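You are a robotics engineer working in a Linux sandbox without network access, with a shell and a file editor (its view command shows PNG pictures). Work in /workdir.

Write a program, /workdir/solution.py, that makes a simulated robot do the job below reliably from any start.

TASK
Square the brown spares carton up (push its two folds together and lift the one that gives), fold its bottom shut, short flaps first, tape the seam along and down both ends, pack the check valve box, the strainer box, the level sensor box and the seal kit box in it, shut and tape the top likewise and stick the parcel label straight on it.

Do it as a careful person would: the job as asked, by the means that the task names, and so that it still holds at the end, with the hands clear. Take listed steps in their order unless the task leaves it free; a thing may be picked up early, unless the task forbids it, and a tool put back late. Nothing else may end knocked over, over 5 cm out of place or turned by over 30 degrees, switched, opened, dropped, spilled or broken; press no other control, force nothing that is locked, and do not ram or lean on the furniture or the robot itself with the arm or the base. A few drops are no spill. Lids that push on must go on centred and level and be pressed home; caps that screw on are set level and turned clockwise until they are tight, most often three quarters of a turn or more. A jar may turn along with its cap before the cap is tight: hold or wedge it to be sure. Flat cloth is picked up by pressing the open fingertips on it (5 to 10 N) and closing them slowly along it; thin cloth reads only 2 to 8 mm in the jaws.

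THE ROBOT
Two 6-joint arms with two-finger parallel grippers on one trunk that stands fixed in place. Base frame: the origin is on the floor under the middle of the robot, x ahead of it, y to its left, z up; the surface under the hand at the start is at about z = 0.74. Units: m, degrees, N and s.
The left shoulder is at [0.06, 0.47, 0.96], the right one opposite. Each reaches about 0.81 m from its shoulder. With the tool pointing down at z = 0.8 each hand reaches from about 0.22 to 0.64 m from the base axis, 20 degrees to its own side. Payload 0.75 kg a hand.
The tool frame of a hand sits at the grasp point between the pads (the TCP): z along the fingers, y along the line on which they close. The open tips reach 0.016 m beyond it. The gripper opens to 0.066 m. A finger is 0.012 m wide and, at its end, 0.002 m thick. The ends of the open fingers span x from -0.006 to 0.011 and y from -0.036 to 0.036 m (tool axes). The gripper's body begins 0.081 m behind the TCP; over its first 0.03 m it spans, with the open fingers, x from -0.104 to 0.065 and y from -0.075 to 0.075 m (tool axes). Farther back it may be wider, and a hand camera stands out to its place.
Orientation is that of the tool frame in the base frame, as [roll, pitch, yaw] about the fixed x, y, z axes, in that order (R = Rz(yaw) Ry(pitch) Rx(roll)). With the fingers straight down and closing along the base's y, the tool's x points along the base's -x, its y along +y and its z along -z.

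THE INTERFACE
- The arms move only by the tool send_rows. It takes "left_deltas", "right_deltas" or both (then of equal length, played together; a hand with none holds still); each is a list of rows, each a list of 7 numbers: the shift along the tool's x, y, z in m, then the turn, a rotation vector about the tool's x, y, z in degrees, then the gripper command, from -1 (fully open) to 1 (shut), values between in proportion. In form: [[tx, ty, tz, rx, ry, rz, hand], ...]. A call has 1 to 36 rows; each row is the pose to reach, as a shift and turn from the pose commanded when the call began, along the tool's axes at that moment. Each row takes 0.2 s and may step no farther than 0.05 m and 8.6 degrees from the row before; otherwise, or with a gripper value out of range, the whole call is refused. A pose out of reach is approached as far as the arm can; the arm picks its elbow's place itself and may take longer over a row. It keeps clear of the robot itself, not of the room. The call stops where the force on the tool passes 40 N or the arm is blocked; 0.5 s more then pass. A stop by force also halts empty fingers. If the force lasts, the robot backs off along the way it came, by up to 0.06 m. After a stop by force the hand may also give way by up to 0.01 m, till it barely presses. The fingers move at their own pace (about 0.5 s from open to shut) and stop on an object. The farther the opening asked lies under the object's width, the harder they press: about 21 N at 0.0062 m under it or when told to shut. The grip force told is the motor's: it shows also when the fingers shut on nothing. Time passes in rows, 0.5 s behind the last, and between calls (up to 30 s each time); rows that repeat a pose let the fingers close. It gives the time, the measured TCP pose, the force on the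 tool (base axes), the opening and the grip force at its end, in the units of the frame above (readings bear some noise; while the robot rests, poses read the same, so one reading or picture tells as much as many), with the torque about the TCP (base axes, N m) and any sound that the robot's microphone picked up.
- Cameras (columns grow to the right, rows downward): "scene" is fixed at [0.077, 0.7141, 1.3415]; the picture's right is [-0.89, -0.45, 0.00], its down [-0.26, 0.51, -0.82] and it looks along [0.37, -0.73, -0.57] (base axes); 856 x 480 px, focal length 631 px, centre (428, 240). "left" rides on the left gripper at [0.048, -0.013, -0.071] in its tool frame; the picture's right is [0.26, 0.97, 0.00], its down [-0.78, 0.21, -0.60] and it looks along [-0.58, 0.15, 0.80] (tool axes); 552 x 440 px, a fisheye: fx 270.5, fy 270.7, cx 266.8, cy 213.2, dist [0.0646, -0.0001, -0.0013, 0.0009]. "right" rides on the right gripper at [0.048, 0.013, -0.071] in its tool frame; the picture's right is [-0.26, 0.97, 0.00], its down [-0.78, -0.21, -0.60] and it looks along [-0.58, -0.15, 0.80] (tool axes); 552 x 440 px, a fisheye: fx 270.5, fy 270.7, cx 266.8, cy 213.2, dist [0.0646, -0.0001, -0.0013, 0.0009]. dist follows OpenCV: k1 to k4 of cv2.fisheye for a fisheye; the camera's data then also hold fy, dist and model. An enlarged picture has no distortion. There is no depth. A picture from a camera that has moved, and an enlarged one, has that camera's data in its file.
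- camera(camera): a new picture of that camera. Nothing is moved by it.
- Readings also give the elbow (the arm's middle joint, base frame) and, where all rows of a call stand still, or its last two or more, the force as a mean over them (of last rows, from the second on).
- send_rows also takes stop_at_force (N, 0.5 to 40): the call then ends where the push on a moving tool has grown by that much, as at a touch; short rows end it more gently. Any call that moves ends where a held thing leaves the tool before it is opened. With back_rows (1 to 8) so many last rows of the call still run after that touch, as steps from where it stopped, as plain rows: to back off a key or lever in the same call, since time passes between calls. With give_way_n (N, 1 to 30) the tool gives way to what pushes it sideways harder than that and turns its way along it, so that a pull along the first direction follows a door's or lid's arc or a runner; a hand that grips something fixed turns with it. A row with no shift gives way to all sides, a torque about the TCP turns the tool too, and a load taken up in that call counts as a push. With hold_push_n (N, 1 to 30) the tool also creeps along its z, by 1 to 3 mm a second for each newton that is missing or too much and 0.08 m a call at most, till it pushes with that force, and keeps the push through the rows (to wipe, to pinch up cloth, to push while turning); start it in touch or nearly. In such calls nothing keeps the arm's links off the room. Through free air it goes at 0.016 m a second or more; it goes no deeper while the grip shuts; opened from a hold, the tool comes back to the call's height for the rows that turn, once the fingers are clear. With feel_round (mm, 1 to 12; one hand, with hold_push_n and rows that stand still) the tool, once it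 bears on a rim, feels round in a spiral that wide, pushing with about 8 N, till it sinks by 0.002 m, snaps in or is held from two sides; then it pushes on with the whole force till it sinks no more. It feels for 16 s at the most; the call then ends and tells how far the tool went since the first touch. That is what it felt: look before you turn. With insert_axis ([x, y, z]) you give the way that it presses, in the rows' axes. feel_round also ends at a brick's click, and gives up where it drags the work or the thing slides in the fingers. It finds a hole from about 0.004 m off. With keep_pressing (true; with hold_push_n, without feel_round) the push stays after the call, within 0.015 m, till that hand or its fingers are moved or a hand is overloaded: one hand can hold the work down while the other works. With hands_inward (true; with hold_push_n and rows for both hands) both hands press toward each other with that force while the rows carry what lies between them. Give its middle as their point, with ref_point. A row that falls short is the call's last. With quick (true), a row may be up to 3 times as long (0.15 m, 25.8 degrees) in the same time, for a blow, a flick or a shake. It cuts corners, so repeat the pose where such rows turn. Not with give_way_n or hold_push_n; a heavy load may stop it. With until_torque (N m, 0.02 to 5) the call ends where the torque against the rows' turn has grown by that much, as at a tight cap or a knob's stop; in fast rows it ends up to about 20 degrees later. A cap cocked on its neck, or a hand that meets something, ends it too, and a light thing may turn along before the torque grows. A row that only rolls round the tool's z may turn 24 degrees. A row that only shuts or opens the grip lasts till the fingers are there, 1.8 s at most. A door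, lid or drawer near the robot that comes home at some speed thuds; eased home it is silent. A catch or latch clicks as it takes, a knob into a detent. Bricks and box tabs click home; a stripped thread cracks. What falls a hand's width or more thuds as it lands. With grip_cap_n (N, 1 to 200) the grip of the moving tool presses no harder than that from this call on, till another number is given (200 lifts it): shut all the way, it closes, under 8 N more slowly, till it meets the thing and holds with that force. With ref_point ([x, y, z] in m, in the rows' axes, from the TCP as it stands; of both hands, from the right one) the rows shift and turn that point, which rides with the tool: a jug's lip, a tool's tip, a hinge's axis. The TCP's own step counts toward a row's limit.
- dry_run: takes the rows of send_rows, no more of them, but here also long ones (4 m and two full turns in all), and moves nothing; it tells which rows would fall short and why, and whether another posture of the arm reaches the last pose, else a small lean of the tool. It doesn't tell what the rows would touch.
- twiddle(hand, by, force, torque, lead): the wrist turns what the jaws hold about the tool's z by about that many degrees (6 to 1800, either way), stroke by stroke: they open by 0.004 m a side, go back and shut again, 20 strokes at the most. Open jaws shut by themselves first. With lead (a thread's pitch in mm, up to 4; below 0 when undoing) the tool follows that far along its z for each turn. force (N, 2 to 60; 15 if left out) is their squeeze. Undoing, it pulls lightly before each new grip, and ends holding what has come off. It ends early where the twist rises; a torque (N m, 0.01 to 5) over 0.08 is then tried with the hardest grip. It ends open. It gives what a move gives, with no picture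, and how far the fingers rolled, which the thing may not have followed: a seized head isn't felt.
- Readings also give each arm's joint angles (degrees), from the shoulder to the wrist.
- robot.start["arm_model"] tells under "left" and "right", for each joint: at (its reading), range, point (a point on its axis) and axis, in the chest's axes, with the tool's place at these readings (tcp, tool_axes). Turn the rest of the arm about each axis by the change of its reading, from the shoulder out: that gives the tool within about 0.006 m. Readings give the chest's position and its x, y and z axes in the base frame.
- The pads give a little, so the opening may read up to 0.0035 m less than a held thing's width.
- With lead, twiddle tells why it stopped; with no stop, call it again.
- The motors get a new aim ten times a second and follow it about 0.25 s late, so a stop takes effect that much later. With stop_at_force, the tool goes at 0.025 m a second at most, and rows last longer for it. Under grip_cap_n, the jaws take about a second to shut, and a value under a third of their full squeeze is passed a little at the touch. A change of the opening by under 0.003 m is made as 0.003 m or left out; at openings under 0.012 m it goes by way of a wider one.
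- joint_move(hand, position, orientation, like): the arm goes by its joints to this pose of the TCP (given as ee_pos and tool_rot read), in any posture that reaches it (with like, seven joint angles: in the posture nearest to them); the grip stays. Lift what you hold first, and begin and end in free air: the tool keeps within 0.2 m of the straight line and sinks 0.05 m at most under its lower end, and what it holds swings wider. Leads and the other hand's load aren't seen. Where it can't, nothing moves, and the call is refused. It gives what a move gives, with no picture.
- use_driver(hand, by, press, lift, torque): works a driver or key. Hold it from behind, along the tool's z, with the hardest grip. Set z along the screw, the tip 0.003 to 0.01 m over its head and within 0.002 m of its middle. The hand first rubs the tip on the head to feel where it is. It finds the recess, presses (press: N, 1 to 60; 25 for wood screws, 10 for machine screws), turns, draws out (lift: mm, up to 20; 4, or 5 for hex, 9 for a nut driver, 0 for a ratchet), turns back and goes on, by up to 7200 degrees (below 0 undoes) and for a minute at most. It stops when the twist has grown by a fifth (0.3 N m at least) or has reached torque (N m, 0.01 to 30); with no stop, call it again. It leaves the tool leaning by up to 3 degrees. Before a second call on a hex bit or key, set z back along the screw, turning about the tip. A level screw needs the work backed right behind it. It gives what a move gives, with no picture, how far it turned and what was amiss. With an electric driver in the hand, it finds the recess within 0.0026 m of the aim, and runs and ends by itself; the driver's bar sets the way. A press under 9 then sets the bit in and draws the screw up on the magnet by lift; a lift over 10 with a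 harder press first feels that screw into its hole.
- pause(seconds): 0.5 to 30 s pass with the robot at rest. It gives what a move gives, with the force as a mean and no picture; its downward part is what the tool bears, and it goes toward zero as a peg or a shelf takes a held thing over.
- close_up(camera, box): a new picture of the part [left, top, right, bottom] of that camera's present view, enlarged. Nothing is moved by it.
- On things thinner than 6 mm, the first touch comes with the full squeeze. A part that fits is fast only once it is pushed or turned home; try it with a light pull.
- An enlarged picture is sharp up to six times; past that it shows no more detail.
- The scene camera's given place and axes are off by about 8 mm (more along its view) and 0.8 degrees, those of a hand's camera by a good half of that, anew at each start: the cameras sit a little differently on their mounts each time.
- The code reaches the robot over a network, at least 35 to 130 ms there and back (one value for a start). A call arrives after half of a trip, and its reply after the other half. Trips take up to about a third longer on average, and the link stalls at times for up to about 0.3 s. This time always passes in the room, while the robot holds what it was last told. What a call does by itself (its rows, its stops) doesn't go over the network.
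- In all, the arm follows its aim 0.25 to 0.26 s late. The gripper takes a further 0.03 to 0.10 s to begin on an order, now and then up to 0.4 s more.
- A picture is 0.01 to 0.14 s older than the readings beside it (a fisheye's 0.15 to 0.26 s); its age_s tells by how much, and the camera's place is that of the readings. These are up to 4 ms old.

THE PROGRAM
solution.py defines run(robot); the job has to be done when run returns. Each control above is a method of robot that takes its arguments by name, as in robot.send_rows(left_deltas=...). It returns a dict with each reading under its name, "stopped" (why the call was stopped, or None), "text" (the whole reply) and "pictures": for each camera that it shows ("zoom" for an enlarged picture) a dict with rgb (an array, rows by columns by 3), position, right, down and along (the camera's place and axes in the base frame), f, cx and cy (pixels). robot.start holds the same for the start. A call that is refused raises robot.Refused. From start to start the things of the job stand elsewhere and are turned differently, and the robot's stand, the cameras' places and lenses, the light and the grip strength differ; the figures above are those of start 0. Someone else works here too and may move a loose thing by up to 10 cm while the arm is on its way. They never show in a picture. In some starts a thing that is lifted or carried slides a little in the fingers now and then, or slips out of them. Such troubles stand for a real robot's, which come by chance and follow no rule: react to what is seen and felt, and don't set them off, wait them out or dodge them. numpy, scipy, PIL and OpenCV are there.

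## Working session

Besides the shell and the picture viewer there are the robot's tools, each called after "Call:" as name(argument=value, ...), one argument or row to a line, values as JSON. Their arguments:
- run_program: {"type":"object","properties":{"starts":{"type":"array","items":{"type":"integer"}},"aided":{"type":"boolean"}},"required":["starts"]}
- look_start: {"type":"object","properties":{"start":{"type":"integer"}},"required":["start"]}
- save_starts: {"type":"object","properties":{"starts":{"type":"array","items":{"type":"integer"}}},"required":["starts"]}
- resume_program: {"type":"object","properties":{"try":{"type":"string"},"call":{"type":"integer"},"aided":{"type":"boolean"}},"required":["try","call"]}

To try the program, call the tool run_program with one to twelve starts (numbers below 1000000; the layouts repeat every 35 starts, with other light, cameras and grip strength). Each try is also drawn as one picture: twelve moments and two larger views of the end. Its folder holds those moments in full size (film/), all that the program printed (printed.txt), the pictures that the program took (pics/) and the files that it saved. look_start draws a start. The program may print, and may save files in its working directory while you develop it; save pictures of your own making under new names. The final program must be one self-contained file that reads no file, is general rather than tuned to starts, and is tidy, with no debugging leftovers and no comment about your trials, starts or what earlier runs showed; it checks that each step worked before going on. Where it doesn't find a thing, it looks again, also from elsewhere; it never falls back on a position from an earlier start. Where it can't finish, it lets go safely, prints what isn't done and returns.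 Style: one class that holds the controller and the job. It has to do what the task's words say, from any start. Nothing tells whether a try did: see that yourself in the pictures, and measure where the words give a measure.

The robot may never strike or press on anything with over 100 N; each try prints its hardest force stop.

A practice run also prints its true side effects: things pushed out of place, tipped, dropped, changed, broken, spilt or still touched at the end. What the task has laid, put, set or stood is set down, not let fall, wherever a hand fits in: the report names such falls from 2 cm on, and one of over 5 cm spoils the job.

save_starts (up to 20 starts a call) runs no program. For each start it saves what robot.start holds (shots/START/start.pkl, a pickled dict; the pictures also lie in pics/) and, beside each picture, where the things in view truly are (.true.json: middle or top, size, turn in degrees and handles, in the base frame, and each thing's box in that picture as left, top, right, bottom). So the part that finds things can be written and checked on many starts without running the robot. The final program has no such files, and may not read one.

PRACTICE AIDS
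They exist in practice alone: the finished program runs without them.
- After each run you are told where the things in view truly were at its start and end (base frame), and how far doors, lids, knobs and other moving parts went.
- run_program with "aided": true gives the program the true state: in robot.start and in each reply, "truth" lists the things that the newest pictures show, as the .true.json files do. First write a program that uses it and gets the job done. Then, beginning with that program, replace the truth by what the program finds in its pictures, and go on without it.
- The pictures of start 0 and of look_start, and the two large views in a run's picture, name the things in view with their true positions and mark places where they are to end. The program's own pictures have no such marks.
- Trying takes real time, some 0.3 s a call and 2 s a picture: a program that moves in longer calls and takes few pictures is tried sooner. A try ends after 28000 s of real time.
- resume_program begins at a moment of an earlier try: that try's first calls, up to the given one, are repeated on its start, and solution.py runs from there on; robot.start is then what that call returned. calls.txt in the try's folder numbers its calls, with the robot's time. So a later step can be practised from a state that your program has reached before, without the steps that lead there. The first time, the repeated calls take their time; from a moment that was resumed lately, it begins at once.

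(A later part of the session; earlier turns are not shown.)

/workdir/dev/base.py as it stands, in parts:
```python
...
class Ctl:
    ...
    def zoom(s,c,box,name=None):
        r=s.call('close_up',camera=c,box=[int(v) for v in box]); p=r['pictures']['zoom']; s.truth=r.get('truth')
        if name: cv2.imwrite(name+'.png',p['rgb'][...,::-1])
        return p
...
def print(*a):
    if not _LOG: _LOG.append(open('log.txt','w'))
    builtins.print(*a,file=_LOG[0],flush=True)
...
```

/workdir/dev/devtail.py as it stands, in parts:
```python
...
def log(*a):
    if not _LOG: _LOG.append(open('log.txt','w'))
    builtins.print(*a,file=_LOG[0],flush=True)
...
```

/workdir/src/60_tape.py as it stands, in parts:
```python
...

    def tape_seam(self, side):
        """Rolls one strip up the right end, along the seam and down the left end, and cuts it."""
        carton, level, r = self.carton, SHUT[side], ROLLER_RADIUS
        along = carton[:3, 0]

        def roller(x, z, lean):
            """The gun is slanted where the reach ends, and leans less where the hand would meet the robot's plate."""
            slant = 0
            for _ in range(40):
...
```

Call:
run_program(
  starts=[14,19,0,33,18,21],
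  aided=true,
)

```text
start 14: the program ran to its end; ended at 1786 s after 875 calls; force stops 2, the hardest at 40 N; side effects: none; picture: runs/056_start14/film.png
truly, at the start (base frame, m): brown spares carton middle [0.417, -0.181, 0.742], turned -88.0 degrees; check valve box middle [0.47, 0.027, 0.757], turned -165.0 degrees; brown spares carton inside top [0.375, -0.183, 0.818], turned -88.0 degrees; strainer box middle [0.405, 0.126, 0.76], turned 55.0 degrees; level sensor box middle [0.302, 0.059, 0.755], turned 96.0 degrees; seal kit box middle [0.488, 0.253, 0.754], turned 151.0 degrees; parcel label middle [0.577, 0.062, 0.815], turned -93.0 degrees; brown spares carton left bottom flap middle [0.333, -0.149, 0.748], turned to 0.0 degrees (shut 90.0, open 0.0); brown spares carton left wall middle [0.415, -0.146, 0.748], turned to 2.0 degrees (shut 90.0, open 0.0); brown spares carton front bottom flap middle [0.33, -0.185, 0.742], turned to 0.0 degrees (shut 90.0, open 0.0); brown spares carton left top flap middle [0.498, -0.143, 0.748], turned to 0.0 degrees (shut 90.0, open 0.0); brown spares carton front top flap middle [0.503, -0.178, 0.742], turned to 0.0 degrees (shut 90.0, open 0.0); brown spares carton back bottom flap middle [0.336, -0.334, 0.751], turned to 0.0 degrees (shut 90.0, open 0.0); brown spares carton back wall middle [0.422, -0.331, 0.751], turned to 178.0 degrees (shut 90.0, open 0.0); brown spares carton back top flap middle [0.508, -0.328, 0.751], turned to 0.0 degrees (shut 90.0, open 0.0); label feeder middle [0.603, 0.061, 0.777], turned -93.0 degrees
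truly, at the end (base frame, m): brown spares carton middle [0.423, -0.064, 0.79], turned -121.0 degrees; check valve box middle [0.387, 0.017, 0.765], turned 79.0 degrees; brown spares carton inside top [0.357, -0.025, 0.748], turned -121.0 degrees; strainer box middle [0.332, 0.023, 0.767], turned 73.0 degrees; level sensor box middle [0.308, -0.058, 0.762], turned 73.0 degrees; seal kit box middle [0.372, -0.086, 0.761], turned 62.0 degrees; parcel label middle [0.577, 0.062, 0.815], turned -93.0 degrees; brown spares carton back top flap middle [0.292, 0.011, 0.876], turned to 4.3 degrees (shut 90.0, open 0.0); brown spares carton right top flap middle [0.318, -0.089, 0.839], turned to 83.0 degrees (shut 90.0, open 0.0); brown spares carton front top flap middle [0.429, -0.067, 0.876], turned to -10.3 degrees (shut 90.0, open 0.0); brown spares carton left top flap middle [0.395, 0.038, 0.843], turned to 76.6 degrees (shut 90.0, open 0.0); brown spares carton right wall middle [0.299, -0.122, 0.79], turned to 88.7 degrees (shut 90.0, open 0.0); brown spares carton back wall middle [0.29, 0.012, 0.79], turned to 91.3 degrees (shut 90.0, open 0.0); brown spares carton left wall middle [0.414, 0.07, 0.79], turned to 88.7 degrees (shut 90.0, open 0.0); brown spares carton right bottom flap middle [0.318, -0.089, 0.746], turned to 89.7 degrees (shut 90.0, open 0.0); brown spares carton left bottom flap middle [0.395, 0.037, 0.746], turned to 89.7 degrees (shut 90.0, open 0.0)
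truly, parts that move: brown spares carton left bottom flap turns from 90 (shut) to 0 (open) degrees: 0 at the start, -0.1 to 145.8 on the way, 89.7 at the end; brown spares carton left wall turns from 90 (shut) to 0 (open) degrees: 2 at the start, 2 to 135 on the way, 88.7 at the end; brown spares carton front bottom flap turns from 90 (shut) to 0 (open) degrees: 0 at the start, 0 to 90.3 on the way, 90 at the end; brown spares carton left top flap turns from 90 (shut) to 0 (open) degrees: 0 at the start, -1.6 to 127.8 on the way, 76.6 at the end; brown spares carton front top flap turns from 90 (shut) to 0 (open) degrees: 0 at the start, -73 to 9.8 on the way, -10.3 at the end; brown spares carton back bottom flap turns from 90 (shut) to 0 (open) degrees: 0 at the start, -1 to 90.3 on the way, 89.9 at the end; brown spares carton back wall turns from 90 (shut) to 0 (open) degrees: 178 at the start, 45 to 178 on the way, 91.3 at the end; brown spares carton back top flap turns from 90 (shut) to 0 (open) degrees: 0 at the start, -71.7 to 28.9 on the way, 4.3 at the end
Trouble: the check valve is nowhere to be seen.
Trouble: the check valve is nowhere to be seen.
Trouble: the check valve is nowhere to be seen.
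Trouble: the check valve is nowhere to be seen.
Trouble: stopped in row 6 (right hand): the arm was blocked; the commanded pose is now the measured one.
Trouble: the right hand cannot work at [ 0.3   -0.131  0.8  ].
Trouble: the right hand cannot work at [ 0.299 -0.13   0.801].
Trouble: the right hand cannot work at [ 0.299 -0.13   0.801].
Trouble: the right hand cannot work at [ 0.299 -0.13   0.8  ].
Trouble: the right hand cannot work at [ 0.3   -0.13   0.801].

start 19: the program ran to its end; ended at 637 s after 395 calls; force stops 0; side effects: none; picture: runs/056_start19/film.png
truly, at the start (base frame, m): brown spares carton middle [0.51, -0.125, 0.742], turned -90.0 degrees; check valve box middle [0.399, 0.026, 0.757], turned 174.0 degrees; brown spares carton inside top [0.468, -0.125, 0.818], turned -90.0 degrees; strainer box middle [0.384, 0.181, 0.76], turned 132.0 degrees; level sensor box middle [0.559, 0.066, 0.755], turned -58.0 degrees; seal kit box middle [0.53, 0.169, 0.754], turned -127.0 degrees; parcel label middle [0.66, 0.13, 0.815], turned -90.0 degrees; brown spares carton back bottom flap middle [0.424, -0.275, 0.751], turned to 0.0 degrees (shut 90.0, open 0.0); brown spares carton front bottom flap middle [0.424, -0.125, 0.742], turned to 0.0 degrees (shut 90.0, open 0.0); brown spares carton left bottom flap middle [0.428, -0.09, 0.748], turned to 0.0 degrees (shut 90.0, open 0.0); brown spares carton right bottom flap middle [0.428, -0.31, 0.744], turned to -0.0 degrees (shut 90.0, open 0.0); brown spares carton back wall middle [0.51, -0.275, 0.751], turned to 178.0 degrees (shut 90.0, open 0.0); brown spares carton left wall middle [0.51, -0.09, 0.748], turned to 2.0 degrees (shut 90.0, open 0.0); brown spares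 carton right wall middle [0.51, -0.31, 0.744], turned to 2.0 degrees (shut 90.0, open 0.0); brown spares carton back top flap middle [0.596, -0.275, 0.751], turned to 0.0 degrees (shut 90.0, open 0.0); label feeder middle [0.686, 0.13, 0.777], turned -90.0 degrees
truly, at the end (base frame, m): brown spares carton middle [0.334, -0.139, 0.742], turned -105.0 degrees; check valve box middle [0.519, 0.422, 0.757], turned -147.0 degrees; strainer box middle [0.477, 0.281, 0.76], turned 166.0 degrees; level sensor box middle [0.575, 0.343, 0.755], turned -4.0 degrees; seal kit box middle [0.53, 0.169, 0.754], turned -127.0 degrees; parcel label middle [0.66, 0.13, 0.815], turned -90.0 degrees; brown spares carton back bottom flap middle [0.251, -0.114, 0.895], turned to 0.4 degrees (shut 90.0, open 0.0); brown spares carton left bottom flap middle [0.285, -0.008, 0.819], turned to -0.1 degrees (shut 90.0, open 0.0); brown spares carton back wall middle [0.334, -0.137, 0.895], turned to 89.1 degrees (shut 90.0, open 0.0); brown spares carton left wall middle [0.364, -0.03, 0.819], turned to 90.9 degrees (shut 90.0, open 0.0); brown spares carton back top flap middle [0.418, -0.16, 0.895], turned to 0.8 degrees (shut 90.0, open 0.0); brown spares carton right wall middle [0.304, -0.246, 0.819], turned to 90.9 degrees (shut 90.0, open 0.0); brown spares carton right bottom flap middle [0.225, -0.223, 0.818], turned to 1.2 degrees (shut 90.0, open 0.0); brown spares carton right top flap middle [0.383, -0.269, 0.819], turned to -1.3 degrees (shut 90.0, open 0.0); brown spares carton left top flap middle [0.443, -0.052, 0.819], turned to 0.1 degrees (shut 90.0, open 0.0); brown spares carton front bottom flap middle [0.251, -0.116, 0.742], turned to 0.7 degrees (shut 90.0, open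 0.0)
truly, parts that move: brown spares carton back bottom flap turns from 90 (shut) to 0 (open) degrees: 0 at the start, 0 to 0.4 on the way, 0.4 at the end; brown spares carton front bottom flap turns from 90 (shut) to 0 (open) degrees: 0 at the start, 0 to 1.2 on the way, 0.7 at the end; brown spares carton left bottom flap turns from 90 (shut) to 0 (open) degrees: 0 at the start, -0.1 to 0 on the way, -0.1 at the end; brown spares carton right bottom flap turns from 90 (shut) to 0 (open) degrees: -0 at the start, -0 to 3 on the way, 1.2 at the end; brown spares carton back wall turns from 90 (shut) to 0 (open) degrees: 178 at the start, 45 to 178 on the way, 89.1 at the end; brown spares carton left wall turns from 90 (shut) to 0 (open) degrees: 2 at the start, 2 to 135 on the way, 90.9 at the end; brown spares carton right wall turns from 90 (shut) to 0 (open) degrees: 2 at the start, 2 to 135 on the way, 90.9 at the end; brown spares carton back top flap turns from 90 (shut) to 0 (open) degrees: 0 at the start, 0 to 3 on the way, 0.8 at the end
Trouble: the check valve is no longer where it was.
Trouble: the check valve is nowhere to be seen.
Trouble: the check valve is nowhere to be seen.
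Trouble: the right hand cannot work at [ 0.424 -0.199  0.903].
Trouble: the right hand cannot work at [ 0.424 -0.199  0.903].
Trouble: the right hand cannot work at [ 0.424 -0.199  0.903].

start 0: the program ran to its end; ended at 1308 s after 677 calls; force stops 0; side effects: none; picture: runs/056_start0/film.png
truly, at the start (base frame, m): brown spares carton middle [0.31, -0.121, 0.742], turned -75.0 degrees; check valve box middle [0.313, 0.17, 0.757], turned 12.0 degrees; brown spares carton inside top [0.269, -0.132, 0.818], turned -75.0 degrees; strainer box middle [0.3, 0.299, 0.76], turned 171.0 degrees; level sensor box middle [0.412, 0.125, 0.755], turned 141.0 degrees; seal kit box middle [0.465, -0.036, 0.754], turned 97.0 degrees; parcel label middle [0.538, 0.152, 0.815], turned -55.0 degrees; brown spares carton front top flap middle [0.393, -0.098, 0.742], turned to 0.0 degrees (shut 90.0, open 0.0); brown spares carton back top flap middle [0.433, -0.243, 0.751], turned to 0.0 degrees (shut 90.0, open 0.0); brown spares carton left top flap middle [0.38, -0.066, 0.748], turned to 0.0 degrees (shut 90.0, open 0.0); brown spares carton back wall middle [0.349, -0.266, 0.751], turned to 178.0 degrees (shut 90.0, open 0.0); brown spares carton left wall middle [0.301, -0.087, 0.748], turned to 2.0 degrees (shut 90.0, open 0.0); brown spares carton front bottom flap middle [0.227, -0.144, 0.742], turned to 0.0 degrees (shut 90.0, open 0.0); brown spares carton back bottom flap middle [0.266, -0.289, 0.751], turned to 0.0 degrees (shut 90.0, open 0.0); brown spares carton left bottom flap middle [0.221, -0.109, 0.748], turned to 0.0 degrees (shut 90.0, open 0.0); label feeder middle [0.56, 0.167, 0.777], turned -55.0 degrees
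truly, at the end (base frame, m): brown spares carton middle [0.393, -0.085, 0.79], turned -53.0 degrees; level sensor box middle [0.344, -0.2, 0.762], turned 131.0 degrees; seal kit box middle [0.403, -0.164, 0.761], turned 127.0 degrees; parcel label middle [0.538, 0.152, 0.815], turned -55.0 degrees; brown spares carton right top flap middle [0.378, -0.192, 0.835], turned to 88.1 degrees (shut 90.0, open 0.0); brown spares carton left top flap middle [0.289, -0.074, 0.835], turned to 88.1 degrees (shut 90.0, open 0.0); brown spares carton right wall middle [0.401, -0.222, 0.79], turned to 88.7 degrees (shut 90.0, open 0.0); brown spares carton left wall middle [0.265, -0.044, 0.79], turned to 88.7 degrees (shut 90.0, open 0.0); brown spares carton back top flap middle [0.298, -0.162, 0.861], turned to 53.2 degrees (shut 90.0, open 0.0); brown spares carton front top flap middle [0.369, -0.104, 0.861], turned to 53.2 degrees (shut 90.0, open 0.0); brown spares carton left bottom flap middle [0.289, -0.074, 0.745], turned to 89.7 degrees (shut 90.0, open 0.0); brown spares carton back wall middle [0.273, -0.181, 0.79], turned to 91.3 degrees (shut 90.0, open 0.0); brown spares carton back bottom flap middle [0.304, -0.158, 0.742], turned to 90.0 degrees (shut 90.0, open 0.0); carton leaflet middle [0.731, -0.167, 0.873], turned -93.0 degrees; label feeder middle [0.56, 0.167, 0.777], turned -55.0 degrees
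truly, parts that move: brown spares carton front top flap turns from 90 (shut) to 0 (open) degrees: 0 at the start, -75.1 to 90.3 on the way, 53.2 at the end; brown spares carton back top flap turns from 90 (shut) to 0 (open) degrees: 0 at the start, -73.6 to 90.3 on the way, 53.2 at the end; brown spares carton left top flap turns from 90 (shut) to 0 (open) degrees: 0 at the start, 0 to 144.2 on the way, 88.1 at the end; brown spares carton back wall turns from 90 (shut) to 0 (open) degrees: 178 at the start, 45 to 178 on the way, 91.3 at the end; brown spares carton left wall turns from 90 (shut) to 0 (open) degrees: 2 at the start, 2 to 135.1 on the way, 88.7 at the end; brown spares carton front bottom flap turns from 90 (shut) to 0 (open) degrees: 0 at the start, -1.9 to 90.3 on the way, 90 at the end; brown spares carton back bottom flap turns from 90 (shut) to 0 (open) degrees: 0 at the start, -0.6 to 90.3 on the way, 90 at the end; brown spares carton left bottom flap turns from 90 (shut) to 0 (open) degrees: 0 at the start, 0 to 145.5 on the way, 89.7 at the end
Trouble: the carton's folds did not give.
Trouble: stopped in row 27 (right hand): the held thing left the tool; the commanded pose is now the measured one.
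Trouble: the gun is nowhere to be seen.
Trouble: the gun is nowhere to be seen.
Trouble: the gun is nowhere to be seen.
Trouble: the gun is nowhere to be seen.
Trouble: the gun is nowhere to be seen.
Trouble: the gun is nowhere to be seen.

start 33: the program ran to its end; ended at 1220 s after 638 calls; force stops 0; side effects: none; picture: runs/056_start33/film.png
truly, at the start (base frame, m): brown spares carton middle [0.403, -0.142, 0.742], turned -99.0 degrees; check valve box middle [0.283, 0.07, 0.757], turned -81.0 degrees; brown spares carton inside top [0.362, -0.135, 0.818], turned -99.0 degrees; strainer box middle [0.357, 0.275, 0.76], turned -164.0 degrees; level sensor box middle [0.392, 0.046, 0.755], turned 81.0 degrees; seal kit box middle [0.564, -0.003, 0.754], turned -124.0 degrees; parcel label middle [0.497, 0.119, 0.815], turned -58.0 degrees; label feeder middle [0.519, 0.132, 0.777], turned -58.0 degrees; brown spares carton back wall middle [0.38, -0.29, 0.751], turned to 178.0 degrees (shut 90.0, open 0.0); brown spares carton back bottom flap middle [0.295, -0.277, 0.751], turned to 0.0 degrees (shut 90.0, open 0.0); brown spares carton left wall middle [0.409, -0.107, 0.748], turned to 2.0 degrees (shut 90.0, open 0.0); brown spares carton front bottom flap middle [0.318, -0.129, 0.742], turned to 0.0 degrees (shut 90.0, open 0.0); brown spares carton left bottom flap middle [0.327, -0.094, 0.748], turned to 0.0 degrees (shut 90.0, open 0.0); brown spares carton back top flap middle [0.466, -0.303, 0.751], turned to 0.0 degrees (shut 90.0, open 0.0); brown spares carton right bottom flap middle [0.293, -0.312, 0.744], turned to -0.0 degrees (shut 90.0, open 0.0); brown spares carton front top flap middle [0.489, -0.155,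 0.742], turned to 0.0 degrees (shut 90.0, open 0.0)
truly, at the end (base frame, m): brown spares carton middle [0.435, -0.164, 0.79], turned -53.0 degrees; parcel label middle [0.39, -0.198, 0.84], turned -146.0 degrees; brown spares carton right top flap middle [0.419, -0.271, 0.834], turned to 90.0 degrees (shut 90.0, open 0.0); brown spares carton back top flap middle [0.345, -0.236, 0.838], turned to 89.9 degrees (shut 90.0, open 0.0); brown spares carton right wall middle [0.443, -0.301, 0.79], turned to 89.0 degrees (shut 90.0, open 0.0); blue tape gun middle [0.491, -0.563, 0.769], turned -18.0 degrees; brown spares carton back wall middle [0.315, -0.259, 0.79], turned to 91.0 degrees (shut 90.0, open 0.0)
truly, parts that move: brown spares carton back wall turns from 90 (shut) to 0 (open) degrees: 178 at the start, 45 to 178 on the way, 91 at the end; brown spares carton back bottom flap turns from 90 (shut) to 0 (open) degrees: 0 at the start, -1.3 to 90.3 on the way, 90 at the end; brown spares carton left wall turns from 90 (shut) to 0 (open) degrees: 2 at the start, 2 to 135.1 on the way, 89 at the end; brown spares carton front bottom flap turns from 90 (shut) to 0 (open) degrees: 0 at the start, -1.5 to 90.3 on the way, 90 at the end; brown spares carton left bottom flap turns from 90 (shut) to 0 (open) degrees: 0 at the start, 0 to 144.2 on the way, 89.7 at the end; brown spares carton back top flap turns from 90 (shut) to 0 (open) degrees: 0 at the start, -71.7 to 90.3 on the way, 89.9 at the end; brown spares carton right bottom flap turns from 90 (shut) to 0 (open) degrees: -0 at the start, -0 to 145 on the way, 89.7 at the end; brown spares carton front top flap turns from 90 (shut) to 0 (open) degrees: 0 at the start, -70.6 to 90.4 on the way, 90.3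 at the end

start 18: the program ran to its end; ended at 734 s after 273 calls; force stops 0; side effects: none; picture: runs/056_start18/film.png
truly, at the start (base frame, m): brown spares carton middle [0.328, -0.2, 0.742], turned -90.0 degrees; check valve box middle [0.625, 0.08, 0.757], turned -113.0 degrees; brown spares carton inside top [0.286, -0.201, 0.818], turned -90.0 degrees; strainer box middle [0.472, 0.209, 0.76], turned 97.0 degrees; level sensor box middle [0.381, 0.194, 0.755], turned -120.0 degrees; seal kit box middle [0.28, 0.061, 0.754], turned 90.0 degrees; parcel label middle [0.454, 0.062, 0.815], turned -117.0 degrees; label feeder middle [0.478, 0.051, 0.777], turned -117.0 degrees; brown spares carton left wall middle [0.328, -0.165, 0.748], turned to 2.0 degrees (shut 90.0, open 0.0); brown spares carton left top flap middle [0.41, -0.165, 0.748], turned to 0.0 degrees (shut 90.0, open 0.0); brown spares carton front top flap middle [0.414, -0.2, 0.742], turned to 0.0 degrees (shut 90.0, open 0.0); brown spares carton left bottom flap middle [0.245, -0.166, 0.748], turned to 0.0 degrees (shut 90.0, open 0.0); brown spares carton back wall middle [0.329, -0.35, 0.751], turned to 178.0 degrees (shut 90.0, open 0.0); brown spares carton front bottom flap middle [0.242, -0.201, 0.742], turned to 0.0 degrees (shut 90.0, open 0.0); brown spares carton back top flap middle [0.415, -0.35, 0.751], turned to 0.0 degrees (shut 90.0, open 0.0); brown spares carton back bottom flap middle [0.242, -0.351, 0.751], turned to 0.0 degrees (shut 90.0, open 0.0)
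truly, at the end (base frame, m): brown spares carton middle [0.328, -0.2, 0.742], turned -90.0 degrees; check valve box middle [0.625, 0.08, 0.757], turned -113.0 degrees; brown spares carton inside top [0.286, -0.201, 0.818], turned -90.0 degrees; strainer box middle [0.472, 0.209, 0.76], turned 97.0 degrees; level sensor box middle [0.381, 0.194, 0.755], turned -120.0 degrees; seal kit box middle [0.28, 0.061, 0.754], turned 90.0 degrees; parcel label middle [0.454, 0.062, 0.815], turned -117.0 degrees; label feeder middle [0.478, 0.051, 0.777], turned -117.0 degrees; brown spares carton back top flap middle [0.415, -0.35, 0.751], turned to 0.0 degrees (shut 90.0, open 0.0); blue tape gun middle [0.504, -0.525, 0.769], turned 8.0 degrees; brown spares carton back wall middle [0.329, -0.35, 0.751], turned to 178.0 degrees (shut 90.0, open 0.0); brown spares carton front top flap middle [0.414, -0.2, 0.742], turned to 0.0 degrees (shut 90.0, open 0.0); brown spares carton left top flap middle [0.41, -0.165, 0.748], turned to 0.0 degrees (shut 90.0, open 0.0)
truly, parts that move: brown spares carton left wall turns from 90 (shut) to 0 (open) degrees: 2 at the start, 2 to 2 on the way, 2 at the end; brown spares carton left top flap turns from 90 (shut) to 0 (open) degrees: 0 at the start, 0 to 0 on the way, 0 at the end; brown spares carton front top flap turns from 90 (shut) to 0 (open) degrees: 0 at the start, 0 to 0 on the way, 0 at the end; brown spares carton left bottom flap turns from 90 (shut) to 0 (open) degrees: 0 at the start, 0 to 0 on the way, 0 at the end; brown spares carton back wall turns from 90 (shut) to 0 (open) degrees: 178 at the start, 178 to 178 on the way, 178 at the end; brown spares carton front bottom flap turns from 90 (shut) to 0 (open)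 degrees: 0 at the start, 0 to 0 on the way, 0 at the end; brown spares carton back top flap turns from 90 (shut) to 0 (open) degrees: 0 at the start, 0 to 0 on the way, 0 at the end; brown spares carton back bottom flap turns from 90 (shut) to 0 (open) degrees: 0 at the start, 0 to 0 on the way, 0 at the end
Trouble: the check valve is nowhere to be seen.
Trouble: the check valve is nowhere to be seen.
Trouble: the check valve is nowhere to be seen.
Trouble: the check valve is nowhere to be seen.
Trouble: the check valve is nowhere to be seen.
Trouble: the check valve is nowhere to be seen.

start 21: the program ran to its end; ended at 845 s after 280 calls; force stops 0; side effects: none; picture: runs/056_start21/film.png
truly, at the start (base frame, m): brown spares carton middle [0.488, -0.055, 0.742], turned -91.0 degrees; check valve box middle [0.398, 0.332, 0.757], turned -56.0 degrees; brown spares carton inside top [0.446, -0.054, 0.818], turned -91.0 degrees; strainer box middle [0.331, 0.2, 0.76], turned -121.0 degrees; level sensor box middle [0.417, 0.093, 0.755], turned -175.0 degrees; seal kit box middle [0.466, 0.237, 0.754], turned -45.0 degrees; parcel label middle [0.56, 0.18, 0.815], turned -90.0 degrees; label feeder middle [0.586, 0.18, 0.777], turned -90.0 degrees; brown spares carton front bottom flap middle [0.401, -0.053, 0.742], turned to 0.0 degrees (shut 90.0, open 0.0); brown spares carton left bottom flap middle [0.406, -0.018, 0.748], turned to 0.0 degrees (shut 90.0, open 0.0); brown spares carton back bottom flap middle [0.398, -0.203, 0.751], turned to 0.0 degrees (shut 90.0, open 0.0); brown spares carton left wall middle [0.489, -0.02, 0.748], turned to 2.0 degrees (shut 90.0, open 0.0); brown spares carton back wall middle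 [0.484, -0.205, 0.751], turned to 178.0 degrees (shut 90.0, open 0.0); brown spares carton left top flap middle [0.571, -0.022, 0.748], turned to 0.0 degrees (shut 90.0, open 0.0); brown spares carton front top flap middle [0.574, -0.057, 0.742], turned to 0.0 degrees (shut 90.0, open 0.0); brown spares carton back top flap middle [0.57, -0.207, 0.751], turned to 0.0 degrees (shut 90.0, open 0.0)
truly, at the end (base frame, m): brown spares carton middle [0.488, -0.055, 0.742], turned -91.0 degrees; check valve box middle [0.398, 0.332, 0.757], turned -56.0 degrees; brown spares carton inside top [0.446, -0.054, 0.818], turned -91.0 degrees; strainer box middle [0.331, 0.2, 0.76], turned -121.0 degrees; level sensor box middle [0.417, 0.093, 0.755], turned -175.0 degrees; seal kit box middle [0.466, 0.237, 0.754], turned -45.0 degrees; parcel label middle [0.56, 0.18, 0.815], turned -90.0 degrees; label feeder middle [0.586, 0.18, 0.777], turned -90.0 degrees; blue tape gun middle [0.429, -0.466, 0.769], turned 10.0 degrees; brown spares carton left wall middle [0.489, -0.02, 0.748], turned to 2.0 degrees (shut 90.0, open 0.0); brown spares carton left bottom flap middle [0.406, -0.018, 0.748], turned to 0.0 degrees (shut 90.0, open 0.0); brown spares carton left top flap middle [0.571, -0.022, 0.748], turned to 0.0 degrees (shut 90.0, open 0.0); brown spares carton back wall middle [0.484, -0.205, 0.751], turned to 178.0 degrees (shut 90.0, open 0.0); brown spares carton back top flap middle [0.57, -0.207, 0.751], turned to 0.0 degrees (shut 90.0, open 0.0); brown spares carton back bottom flap middle [0.398, -0.203, 0.751], turned to 0.0 degrees (shut 90.0, open 0.0); brown spares carton front bottom flap middle [0.401, -0.053, 0.742], turned to 0.0 degrees (shut 90.0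, open 0.0)
truly, parts that move: brown spares carton front bottom flap turns from 90 (shut) to 0 (open) degrees: 0 at the start, 0 to 0 on the way, 0 at the end; brown spares carton left bottom flap turns from 90 (shut) to 0 (open) degrees: 0 at the start, 0 to 0 on the way, 0 at the end; brown spares carton back bottom flap turns from 90 (shut) to 0 (open) degrees: 0 at the start, 0 to 0 on the way, 0 at the end; brown spares carton left wall turns from 90 (shut) to 0 (open) degrees: 2 at the start, 2 to 2 on the way, 2 at the end; brown spares carton back wall turns from 90 (shut) to 0 (open) degrees: 178 at the start, 178 to 178 on the way, 178 at the end; brown spares carton left top flap turns from 90 (shut) to 0 (open) degrees: 0 at the start, 0 to 0 on the way, 0 at the end; brown spares carton front top flap turns from 90 (shut) to 0 (open) degrees: 0 at the start, 0 to 0 on the way, 0 at the end; brown spares carton back top flap turns from 90 (shut) to 0 (open) degrees: 0 at the start, 0 to 0 on the way, 0 at the end
Trouble: the check valve is nowhere to be seen.
Trouble: the check valve is nowhere to be seen.
Trouble: the check valve is nowhere to be seen.
Trouble: the check valve is nowhere to be seen.
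Trouble: the check valve is nowhere to be seen.
Trouble: the check valve is nowhere to be seen.
```

```bash
cd /workdir && cat > lg2 <<'EOF'
#!/bin/bash
# lg2 RUN [from-regex to-regex]: log without spy lines
grep -v '^  <' /workdir/runs/$1/log.txt | sed -n "${2:+/$2/,/$3/}p" | sed 's/ T\.\/\.\/\.\/\.//; s/ B\.\/\.\/\.\/\.//' | cut -c1-${W:-150}
EOF
chmod +x lg2; ./lg2 056_start21 | head -12; ./lg2 056_start18 | head -10;  ./lg2 056_start19
```

```text
 [10] carto sur 92/35/6 err -7,3,-2,-0
 [39] leafl sur 22/59/11 err -3,1,1,1
 [39] label sur 70/11/3 err 4,-0,1,0
 [39] gun sur 61/19/21 err 0,2,2,0
 [39] check sur 0/5/4 NO
 [39] check sur 1/1/0 NO
 [47] check ins 1/0/0 NO
 TROUBLE 47 the check valve is nowhere to be seen ['survey1214', 'inspect1166']
 [56] carto sur 83 mv -8,-0,0 err -7,3,-1,-0
 [85] leafl sur 63 mv -0,1,-0 err -3,2,2,0
 [85] label sur 69 mv -0,-1,0 err 4,-1,1,0
 [85] gun sur 63 mv -0,1,0 err 0,3,1,0
 [10] carto sur 78/20/9 err 1,-11,1,-0
 [38] leafl sur 52/18/10 err -4,-4,1,1
 [38] label sur 70/4/8 err 0,3,-0,-0
 [38] gun sur 64/29/25 err -2,-2,1,1
 [38] check sur 1/0/0 NO
 [38] check sur 2/2/2 NO
 [46] check ins 0/1/7 NO
 TROUBLE 46 the check valve is nowhere to be seen ['survey1214', 'inspect1166']
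 [55] carto sur 85 mv 4,-12,-1 err 1,-11,1,-0
 [83] leafl sur 53/53/20/25 mv -1,2,0 err -5,-2,2,1
 [10] carto sur 29/22/8 NO
 [18] carto sur 48/22/7 err -7,-5,-2,-3
 [46] leafl sur 56/32/29
 [46] label sur 81/15/24 err -0,0,-2,-0
 [46] gun sur 68/30/24 err -0,-0,-0,0
 [46] check sur 37/0/0 err -1,-1,-2,1
 [46] strai sur 49/50/14 err -1,-1,-0,6
 [46] level sur 60/18/20 err 1,0,-1,-0
 [46] seal  sur 31/5/4 err -0,3,-2,-1
== survey tries 1 call 46 t 97 wall 121
leaflet 48
 places [(0.51, -0.13, 90), (0.41, -0.09, 93), (0.39, -0.03, 93)] edge 0.324
 [52] strai clo 62 mv 0,1,-6 err -2,-1,-1,-0
 [54] strai con 59 mv 0,-0,-0 err -2,-1,-2,-1
 [65] check clo 44/44/16/1 mv -0,1,-0 err -1,0,2,0
 [68] check con 3/7/1/15 NO
 TROUBLE 68 the check valve is no longer where it was ['open_tub1892', 'clear_bo1611', 'move_box1601']
 [74] carto ins 86 mv 1,-1,0 err -0,-0,-0,-0
 places [(0.51, -0.13, 90), (0.41, -0.09, 93), (0.39, -0.03, 93)] edge 0.324
 [76] check clo 1/1/1/5 NO
 [78] check ins 3/1/0/3 NO
 [80] check ins 2/0/0/1 NO
 [84] check ins 3/0/0/1 NO
 TROUBLE 84 the check valve is nowhere to be seen ['open_tub1892', 'clear_bo1611', 'move_box1601']
 [89] carto ins 79 mv 0,-0,0 err 0,-1,-1,-0
 places [(0.51, -0.12, 90), (0.41, -0.09, 93), (0.39, -0.03, 93)] edge 0.324
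 [91] check clo 1/1/1/1 NO
 [93] check ins 3/1/1/2 NO
 [95] check ins 2/0/1/1 NO
 [99] check ins 3/2/0/0 NO
 TROUBLE 99 the check valve is nowhere to be seen ['open_tub1892', 'clear_bo1611', 'move_box1601']
 [104] carto ins 89 mv -0,1,-0 err -0,0,-0,-0
 places [(0.51, -0.13, 90), (0.41, -0.09, 93), (0.39, -0.03, 93)] edge 0.324
 [106] check clo 1/5/38/8 mv -55,-12,1 err 1,1,1,0
 [108] check clo 44/1/2/43 mv -1,-1,-0 err -0,0,1,0
 [113] check con 42/1/1/1 mv -0,1,-0 err -1,1,-1,-0
 [124] level clo 53/52/28/5 mv 2,0,-0 err 3,1,-3,-0
 [127] level con 44/44/38/7 mv 2,2,-1 err 5,2,-5,-1
 [143] carto clo 79 mv -0,0,0 err -1,1,-2,-0
 [156] carto clo 78 mv -1,-7,-1 err -0,-1,-0,0
 [186] carto ins 66 mv -1,2,1 err 2,-2,3,-0 form [83] w84 B./0/0/0 T0/0/0/-0
== square tries 4 call 186 t 314 wall 363
 [190] carto clo 75 mv -4,2,-1 err -1,-0,2,-1 form [84] w84 B./0/0/0 T./0/0/-0
 [210] carto ins 2/60 mv -30,-14,-2 err 2,-0,0,-0 form [68] w64 B0/0/0/0 T1/2/0/-0
 [214] carto ins 86 mv -1,1,0 err 0,0,4,0 form [63] w64 B0/0/0/0 T./2/0/-0
 [218] carto clo 58 mv -2,-2,-1 form [65] w64 B0/0/0/. T1/2/0/-0
 [245] carto ins 73 mv -3,3,1 err 2,-1,3,1 form [85] w90 B./0/0/0 T1/2/0/-0
 [249] carto clo 78 mv -4,-0,-1 err -2,-1,1,-0 form [89] w90 B./0/0/0 T./2/0/-0
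 ~ 256 turn_ove29 1thud
 [269] carto ins 2/21/75 mv -59,-2,4 err -2,-2,0,0 form [62] w62 B./0/0/0 T1/2/-0/-0
 [273] carto ins 80 mv 4,1,-1 err 1,-1,3,-1 form [61] w62 B1/0/0/0 T./2/-0/-0
 [277] carto clo 64 mv -3,-1,0 form [63] w62 B1/0/0/0 T1/2/-0/.
 [303] carto ins 62 mv 2,-2,3 err 2,-2,0,2 form [89] w91 B1/0/-0/0 T./2/-0/-0
 [307] carto clo 76 mv -3,2,-2 err -1,-0,1,-1 form [91] w91 B./0/-0/0 T./2/-0/-0
 [328] carto ins 1/0/0/4/6/5/53/7/7/67/9/8 mv -97,61,-17 err 1,2,-4,1 form [60] w60 B./0/-0/1 T1/1/0/-1
 [332] carto ins 79 mv 0,-3,-1 err 1,-1,4,-0 form [58] w60 B1/0/-0/1 T./1/0/-1
 [336] carto clo 69 mv -1,-1,-0 err 0,-2,3,-1 form [59] w60 B1/0/-0/. T1/1/0/.
 [363] carto ins 70 mv -4,1,0 err -0,-2,3,-0 form [90] w91 B./0/-0/1 T1/1/0/-1
 TROUBLE 364 the right hand cannot work at [ 0.424 -0.199  0.903] ['stand_up1907', 'turn_ove1394', 'line_up977']
 [371] carto ins 64 mv 2,-0,0 err 2,-2,2,-0 form [90] w91 B1/0/-0/1 T./1/0/-1
 [375] carto ins 63 mv -2,1,-0 err 0,-1,2,-0 form [90] w91 B./0/-0/1 T./1/0/-1
 TROUBLE 376 the right hand cannot work at [ 0.424 -0.199  0.903] ['stand_up1907', 'turn_ove1394', 'line_up977']
 [383] carto ins 62 mv 1,-0,-0 err 1,-2,2,-1 form [90] w91 B1/0/-0/1 T./1/0/-1
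 [387] carto ins 63 mv -0,-0,0 err 1,-2,2,-0 form [90] w91 B./0/-0/1 T./1/0/-1
 TROUBLE 388 the right hand cannot work at [ 0.424 -0.199  0.903] ['stand_up1907', 'turn_ove1394', 'line_up977']
 [395] carto ins 69 mv -0,-0,-0 err 0,-2,3,-0 form [90] w91 B1/0/-0/1 T./1/0/-1
FAILED stand RuntimeError('gave up') []
== failed tries 6 call 395 t 636 wall 733
```

```bash
cd /workdir && ./lg2 056_start33 | grep -v ' sur ' | sed 's/tape_sea/t/' | awk '/^ ~/{printf "%s:%s%s ",$3,$4,$5; next}{print}' ; ./lg2 056_start0 | grep -v ' sur ' | sed 's/tape_sea/t/' | awk '/^ ~/{printf "%s:%s%s ",$3,$4,$5; next}{print}' | head -90
```

```text
== survey tries 1 call 40 t 94 wall 106
leaflet 42
 places [(0.4, -0.14, 81), (0.32, -0.12, 93), (0.36, -0.05, 100)] edge 0.22
 [46] check clo 44/1/3/3 mv -2,0,-2 err -1,-2,0,-0
 [48] check con 41/2/1/41 mv 1,-0,0 err -0,-2,-0,0
 [59] level clo 66 mv -1,0,1 err -3,2,-2,-0
 [62] level con 59 mv 1,-0,-0 err -2,2,-2,-0
 [72] seal  clo 33/31/30/7 mv -0,-1,-0 err 4,0,-1,0
 [82] seal  ins 41/41/1/4 mv -3,-0,-1 err 3,-2,1,-1
 [84] seal  clo 34/34/3/6 mv 1,2,0 err 4,0,-1,-0
 [94] seal  ins 47/48/8/4 mv -4,0,-1 err 2,-1,1,-1
 [96] seal  clo 47/46/4/9 mv 2,1,0 err 3,-1,-0,-1
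 [100] seal  con 40/40/5/4 mv -0,-0,0 err 3,-1,-1,-0
 [112] carto clo 81 mv 0,0,0 err -2,2,-1,0
 [127] carto clo 83 mv 0,-4,-1 err -1,2,0,-1
 [157] carto ins 85 mv -16,3,1 err -0,3,4,-0 form [85] w86 B0/0/0/0 T./0/0/0
== square tries 1 call 157 t 301 wall 349
 [161] carto clo 78 mv -1,0,-0 err -1,3,2,-0 form [85] w86 B./0/0/0 T./0/0/0
 [181] carto ins 7/5/2/61/50/4 mv 16,39,27 err -1,4,1,0 form [1, 0, -2, -1] w89 B0/0/-0/1 T1/0/0/0
== stand tries 1 call 181 t 346 wall 401
 [185] carto clo 74 mv 0,-2,-1 err -1,2,-0,-0 form [1, 0, -1, -3] w89 B0/0/-0/1 T././0/0
 [202] carto ins 66 mv -3,4,-1 err -2,5,1,-1 form [0, -1, -4, 85] w89 B-1/-1/87/88 T1/1/0/0
== shortsb tries 1 call 202 t 411 wall 472
 [206] carto clo 72 mv 2,-0,1 err -0,5,-2,-0 form [0, -2, -4, 85] w89 B-1/-1/87/88 T././0/0
 [236] carto ins 82 mv -18,5,-4 err -0,4,1,-0 form [1, 90, 89, 90] w87 B90/90/90/90 T1/0/0/.
 [238] gun clo 57 mv 2,1,-1 err 0,-0,1,-0
 [247] held -45,-12,-8 [-0.8  0.6  1.5] roller mv -2,-5,0 err c -2,-3,-1 h -2,-2,-2
t45:1rip t46:2rip t48:1rip t49:3rip t55:3rip t55:1rip t58:1rip t60:1rip t63:1snap  [299] carto ins 62 mv -8,-2,2 err -0,4,2,-1 form [1, 89, 89, 90] w87 B90/90/90/90 T1/0/0/.
 [299] tape 1.00
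 [301] tape 1.00
 [303] tape 1.00
== tapeb tries 1 call 303 t 615 wall 764
 [307] carto clo 45/35/23/15/10/16/33/7 mv -1,-1,1 err -1,3,-1,-0 form [3, 89, 93, 90] w87 B90/90/90/90 T././0/0
 [330] carto ins 55/54/23/10 mv -1,-3,-3 err -1,3,1,-0 form [-4, 0, -2, 0] w87 B90/90/90/90 T1/0/0/0
 [330] tape 0.00
== flip tries 1 call 330 t 669 wall 830
 [334] carto clo 47/25/48/4 mv -0,0,0 err -2,4,0,-0 form [-3, -1, -1, 0] w87 B90/90/./. T1/0/0/0
 [348] carto ins 58 mv 2,1,0 err -4,2,2,0 form [-2, -43, -45, 0] w87 B90/./90/90 T-40/-41/0/0
== splay tries 1 call 348 t 705 wall 872
 [351] check clo 43/43/5/10/44/2/2/44/2/2/9/9/4/13/6/1 mv -0,-0,1 err -2,-4,2,0
 [354] check con 40/40/7/12/0/1/1/0/1/1/3/17/18/5/3/0 mv 1,0,-0 err -1,-3,-0,0
 [371] strai clo 58 mv -0,-1,1 err 2,1,-2,-0
 [374] strai con 54/54/54/6 mv -0,0,-0 err 1,1,-2,-0
 [391] level clo 62 mv 0,-0,0 err -1,2,-3,-0
 [394] level con 64 mv -1,0,0 err -1,2,-3,0
 [411] seal  clo 47/47/16/33/48/4/4/48/4/4/18/14/17/33/34/13 mv -0,1,1 err 3,2,-1,0
 [415] seal  con 41/41/8/41/41/6/6/41/6/6/10/16/14/38/8/40 mv -1,-0,0 err 1,2,-2,1
 [436] carto ins 67 mv -0,-0,-0 err -4,2,2,-0 form [-2, -44, -46, 0] w87 B90/90/90/90 T-40/-41/0/0
 [436] in check True
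 [436] in strai True
 [436] in level True
 [436] in seal  True
== pack tries 1 call 436 t 854 wall 1038
 [440] carto clo 64 mv 3,-1,0 err -4,3,2,-0 form [-2, -44, -43, 1] w87 B././90/90 T-40/-41/0/0
 [456] carto ins 74 mv -2,0,0 err -2,1,1,0 form [-2, -43, -43, 84] w88 B90/90/90/90 T-40/-41/89/83
== shortst tries 1 call 456 t 916 wall 1114
 [460] carto clo 66 mv -1,1,0 err -3,2,-2,0 form [-3, -40, -41, 84] w88 B././90/90 T-40/-41/89/83
 [491] carto ins 83 mv 13,5,-4 err -0,5,4,-1 form [-1, 90, 89, 90] w89 B90/90/90/. T90/90/90/90
 [493] gun clo 57 mv 4,7,5
 [502] held -44,-12,-7 [-1.5  0.4  1.8] roller mv -2,-8,0 err c -2,-2,-3 h -4,-1,-2
t45:1rip t46:1rip t48:1rip t49:3rip t55:4rip t59:1rip t60:2rip1snap t61:1rip t63:1snap  [555] carto ins 55/43/55/5/9/43/5/6 mv 1,-1,-1 err 1,4,2,-1 form [-2, 90, 88, 90] w89 B90/90/90/. T90/90/90/90
 [555] tape 1.00
 [557] tape 1.00
 [559] tape 1.00
== tapet tries 1 call 559 t 1121 wall 1419
 [561] gun ins 61 mv 4,-11,-4
== tidy tries 1 call 561 t 1125 wall 1423
 [564] label clo 54/54/19/21 mv 1,-2,0 err 4,0,0,-0
 [636] carto ins 50/47/50/9/7/47/7/6 mv -1,3,1 err -0,5,2,-1 form [-2, 91, 88, 90] w89 B90/90/90/. T90/90/90/90
== label tries 1 call 636 t 1209 wall 1538
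== survey tries 1 call 41 t 107 wall 137
leaflet 43
 places [(0.31, -0.12, 105), (0.34, -0.11, 86), (0.36, -0.05, 100)] edge 0.175
 [47] check clo 47/45/1/4 mv 3,-0,-1 err 5,-4,1,-0
 [49] check con 40/40/1/0 mv -1,-0,-0 err 4,-5,-1,-1
 [60] level clo 61 mv 0,1,1 err -6,1,-2,-1
 [62] level con 58 mv -0,-1,0 err -6,0,-3,-1
 [74] seal  clo 55 mv 1,-1,-0 err -4,-2,-2,-1
 [76] seal  con 47/47/9/9 mv -0,-0,0 err -5,-3,-2,-0
 [90] carto clo 84 mv -0,-1,-0 err -4,-3,-1,-1
 [103] carto clo 82 mv 2,0,3 err -3,-4,-1,-0
 TROUBLE 126 the carton's folds did not give ['open_tub1895', 'square_u1360']
 [133] carto ins 92 mv -13,-1,-0 err -3,-2,3,-1
 places [(0.35, -0.12, 88), (0.35, -0.12, 88), (0.36, -0.05, 100)] edge 0.175
 [137] carto clo 81 mv -1,-1,-0 err -3,-3,-1,-1
 [175] carto ins 87 mv -17,2,1 err -3,-2,3,0 form [85] w85 B0/0/0/0 T./0/0/0
== square tries 2 call 175 t 336 wall 407
 [179] carto clo 74 mv 0,1,-1 err -2,-1,3,-0 form [85] w85 B./0/0/0 T./0/0/0
 [200] carto ins 81 mv -2,3,2 err -4,-1,1,-2 form [3, 2, -1, 1] w87 B0/0/0/0 T./0/0/0
== stand tries 1 call 200 t 382 wall 467
 [204] carto clo 82 mv -0,-1,1 err -4,-2,-2,-1 form [3, 2, -3, 1] w87 B0/0/0/0 T././0/0
 [218] carto ins 74 mv -0,0,-0 err -4,-2,-1,-1 form [3, 1, -4, 84] w87 B-1/-1/88/86 T./-0/0/0
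== shortsb tries 1 call 218 t 441 wall 534
 [222] carto clo 61 mv -1,-3,1 err -5,-5,-1,0 form [4, -4, -1, 84] w87 B-1/-1/88/86 T././0/0
 [256] carto ins 81 mv -1,-1,-4 err -4,1,0,-1 form [2, 90, 89, 90] w87 B90/90/90/90 T-0/1/0/.
 [258] gun clo 62 mv 1,1,-1 err -2,-2,1,-1
 [265] held -47,-12,-7 [-2.4 -0.3  1.9] roller mv 1,-10,1 err c -2,-4,-1 h -4,-0,0
t45:1rip t46:2rip t49:3rip t55:4rip t58:1rip t60:1rip t63:1snap  STOP 308 over_gun11 stopped in row 27 (right hand): the held thing left the tool; the commanded pose is now the measured one
over_gun11:1thud  TROUBLE 308 stopped in row 27 (right hand): the held thing left the tool; the comm ['shut_and1932', 'put_gun1703', 'over_gun1667']
 [318] carto ins 60 mv -7,-2,2 err -2,1,1,-2 form [1, 93, 89, 90] w87 B90/90/90/90 T-0/1/0/.
 [318] tape 1.00
 [320] tape 1.00
 [322] tape 1.00
== tapeb tries 1 call 322 t 653 wall 832
 [326] carto clo 57 mv -2,-1,1 err -4,-1,1,-1 form [3, 92, 90, 90] w87 B90/90/90/90 T././0/0
 [348] carto ins 54/50/19/20 mv -1,-9,-4 err -4,-2,0,-0 form [-2, -5, -1, 0] w87 B90/90/90/90 T-0/1/0/0
 [348] tape 0.00
== flip tries 1 call 348 t 707 wall 905
 [352] carto clo 48/47/26/7 mv 1,-0,-1 err -3,-3,-2,-1 form [-3, -1, -3, -1] w87 B90/90/./. T-0/1/0/0
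 [366] carto ins 62 mv 2,3,1 err -4,-3,2,-0 form [-2, -44, -49, 1] w87 B90/./90/90 T-43/-42/0/0
== splay tries 1 call 366 t 744 wall 947
 [369] check clo 44/44/5/6/4/44/3/4/44/3/3/4/4/15/3/5 mv -4,1,-0 err 1,-8,1,-0
 [371] check con 39/39/10/11/39/4/7/39/4/7/16/15/7/10/8/2 mv 0,0,0 err 2,-8,-0,-0
 [388] strai clo 60 mv 1,0,1 err -5,1,-2,-0
 [390] strai con 57 mv -0,-0,-0 err -5,2,-2,-1
 [407] level clo 64 mv 0,0,-0 err -5,2,-3,-0
 [409] level con 63 mv -1,-0,0 err -6,1,-3,-0
 [425] seal  clo 52/52/18/32/52/2/4/52/2/4/19/20/8/32/24/6 mv 4,-1,-0 err -4,3,-1,-1
 [427] seal  con 43/43/11/37/44/4/5/44/4/5/15/17/11/23/23/37 mv -0,-0,0 err -4,3,-2,-0
 [448] carto ins 71 mv 0,-1,-0 err -5,-2,1,-1 form [-2, -44, -49, 1] w87 B90/90/90/90 T-43/-42/0/0
 [448] in check True
 [448] in strai True
 [448] in level True
 [448] in seal  True
== pack tries 1 call 448 t 889 wall 1116
 [452] carto clo 65 mv 0,0,-0 err -4,-2,1,-1 form [-2, -44, -47, -1] w87 B././90/90 T-43/-42/0/0
 [468] carto ins 75 mv -3,-0,0 err -4,-3,1,-0 form [-2, -44, -47, 86] w87 B90/90/90/90 T-43/-42/88/84
== shortst tries 1 call 468 t 951 wall 1194
 [472] carto clo 62 mv -1,0,-1 err -5,-3,-0,-2 form [-2, -44, -44, 86] w87 B./././90 T-43/-42/88/84
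 [503] carto ins 83 mv 17,7,-3 err -4,2,2,-0 form [-2, 90, 90, 90] w89 B90/90/90/. T90/90/90/90
 [505] gun clo 0/2/0/1 NO
 [507] gun ins 0/1/0/1 NO
 [509] gun ins 0/1/0/1 NO
 [513] gun ins 0/3/2/3 NO
 TROUBLE 513 the gun is nowhere to be seen ['shut_and1930', 'take_gun1670', 'close_in1181']
 [519] carto ins 65 mv 15,-3,-0 err -3,2,1,-2 form [-2, 94, 89, 90] w89 B90/90/90/. T53/53/88/88
 [519] tape 0.00
 [521] tape 0.00
 [523] tape 0.00
 [535] carto ins 84 mv -0,0,0 err -3,2,2,-1 form [-2, 90, 90, 90] w89 B90/90/90/. T90/90/90/90
 [537] gun clo 0/0/1/1 NO
 [539] gun ins 0/1/0/0 NO
 [541] gun ins 0/1/0/0 NO
 [545] gun ins 0/1/2/1 NO
 TROUBLE 545 the gun is nowhere to be seen ['shut_and1930', 'take_gun1670', 'close_in1181']
 [551] carto ins 66 mv 12,-4,-1 err -3,2,2,-1 form [-2, 90, 92, 90] w89 B90/90/90/. T53/53/88/88
 [551] tape 0.00
 [553] tape 0.00
 [555] tape 0.00
 [565] carto ins 84 mv -1,0,1 err -4,2,2,-0 form [-2, 90, 90, 90] w89 B90/90/90/. T90/90/90/90
 [567] gun clo 0/2/0/1 NO
 [569] gun ins 0/1/1/0 NO
 [571] gun ins 0/1/0/1 NO
 [575] gun ins 0/3/1/2 NO
 TROUBLE 575 the gun is nowhere to be seen ['shut_and1930', 'take_gun1670', 'close_in1181']
 [581] carto ins 63 mv 14,-3,-0 err -4,1,2,-2 form [-2, 94, 92, 90] w89 B90/90/90/. T53/53/88/88
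 [581] tape 0.00
 [583] tape 0.00
 [585] tape 0.00
 [595] carto ins 84 mv -0,0,1 err -4,2,2,-1 form [-2, 90, 90, 90] w89 B90/90/90/. T90/90/90/90
```

```bash
cd /workdir && ./pm 056_start0 4 0.5 307 316 318 505 509 511 513 056_start33 559 && cp tmp/m.png tmp/m2.png; grep -n "" runs/056_start0/calls.txt | sed -n 305,316p | cut -c1-120;  python3 - <<'EOF'
import cv2,glob
f=sorted(glob.glob('/workdir/runs/056_start33/pics/*zoom.png'),key=lambda f:int(f.split('/')[-1].split('_')[0]))[0]; print(f); cv2.imwrite('/workdir/tmp/m2.png',cv2.rotate(cv2.imread(f),cv2.ROTATE_180))
EOF
```

```text
305:305 621.9 s close_up
306:306 623.7 s send_rows
307:307 623.9 s close_up
308:308 630.5 s send_rows
309:309 631.9 s send_rows
310:310 633.7 s send_rows
311:311 635.2 s send_rows
312:312 637.0 s send_rows
313:313 637.9 s joint_move
314:314 640.3 s send_rows
315:315 640.5 s camera
316:316 641.3 s joint_move
/workdir/runs/056_start33/pics/056_zoom.pngTraceback (most recent call last):
  File "/workdir/./pm", line 12, in <module>
    im=cv2.imread(F[int(a)]); w=int(640*scale); h=int(w*.62); k=min(w/im.shape[1],h/im.shape[0]) if im.shape[1]>700 else w/im.shape[1]
                  ~^^^^^^^^
KeyError: 316
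```

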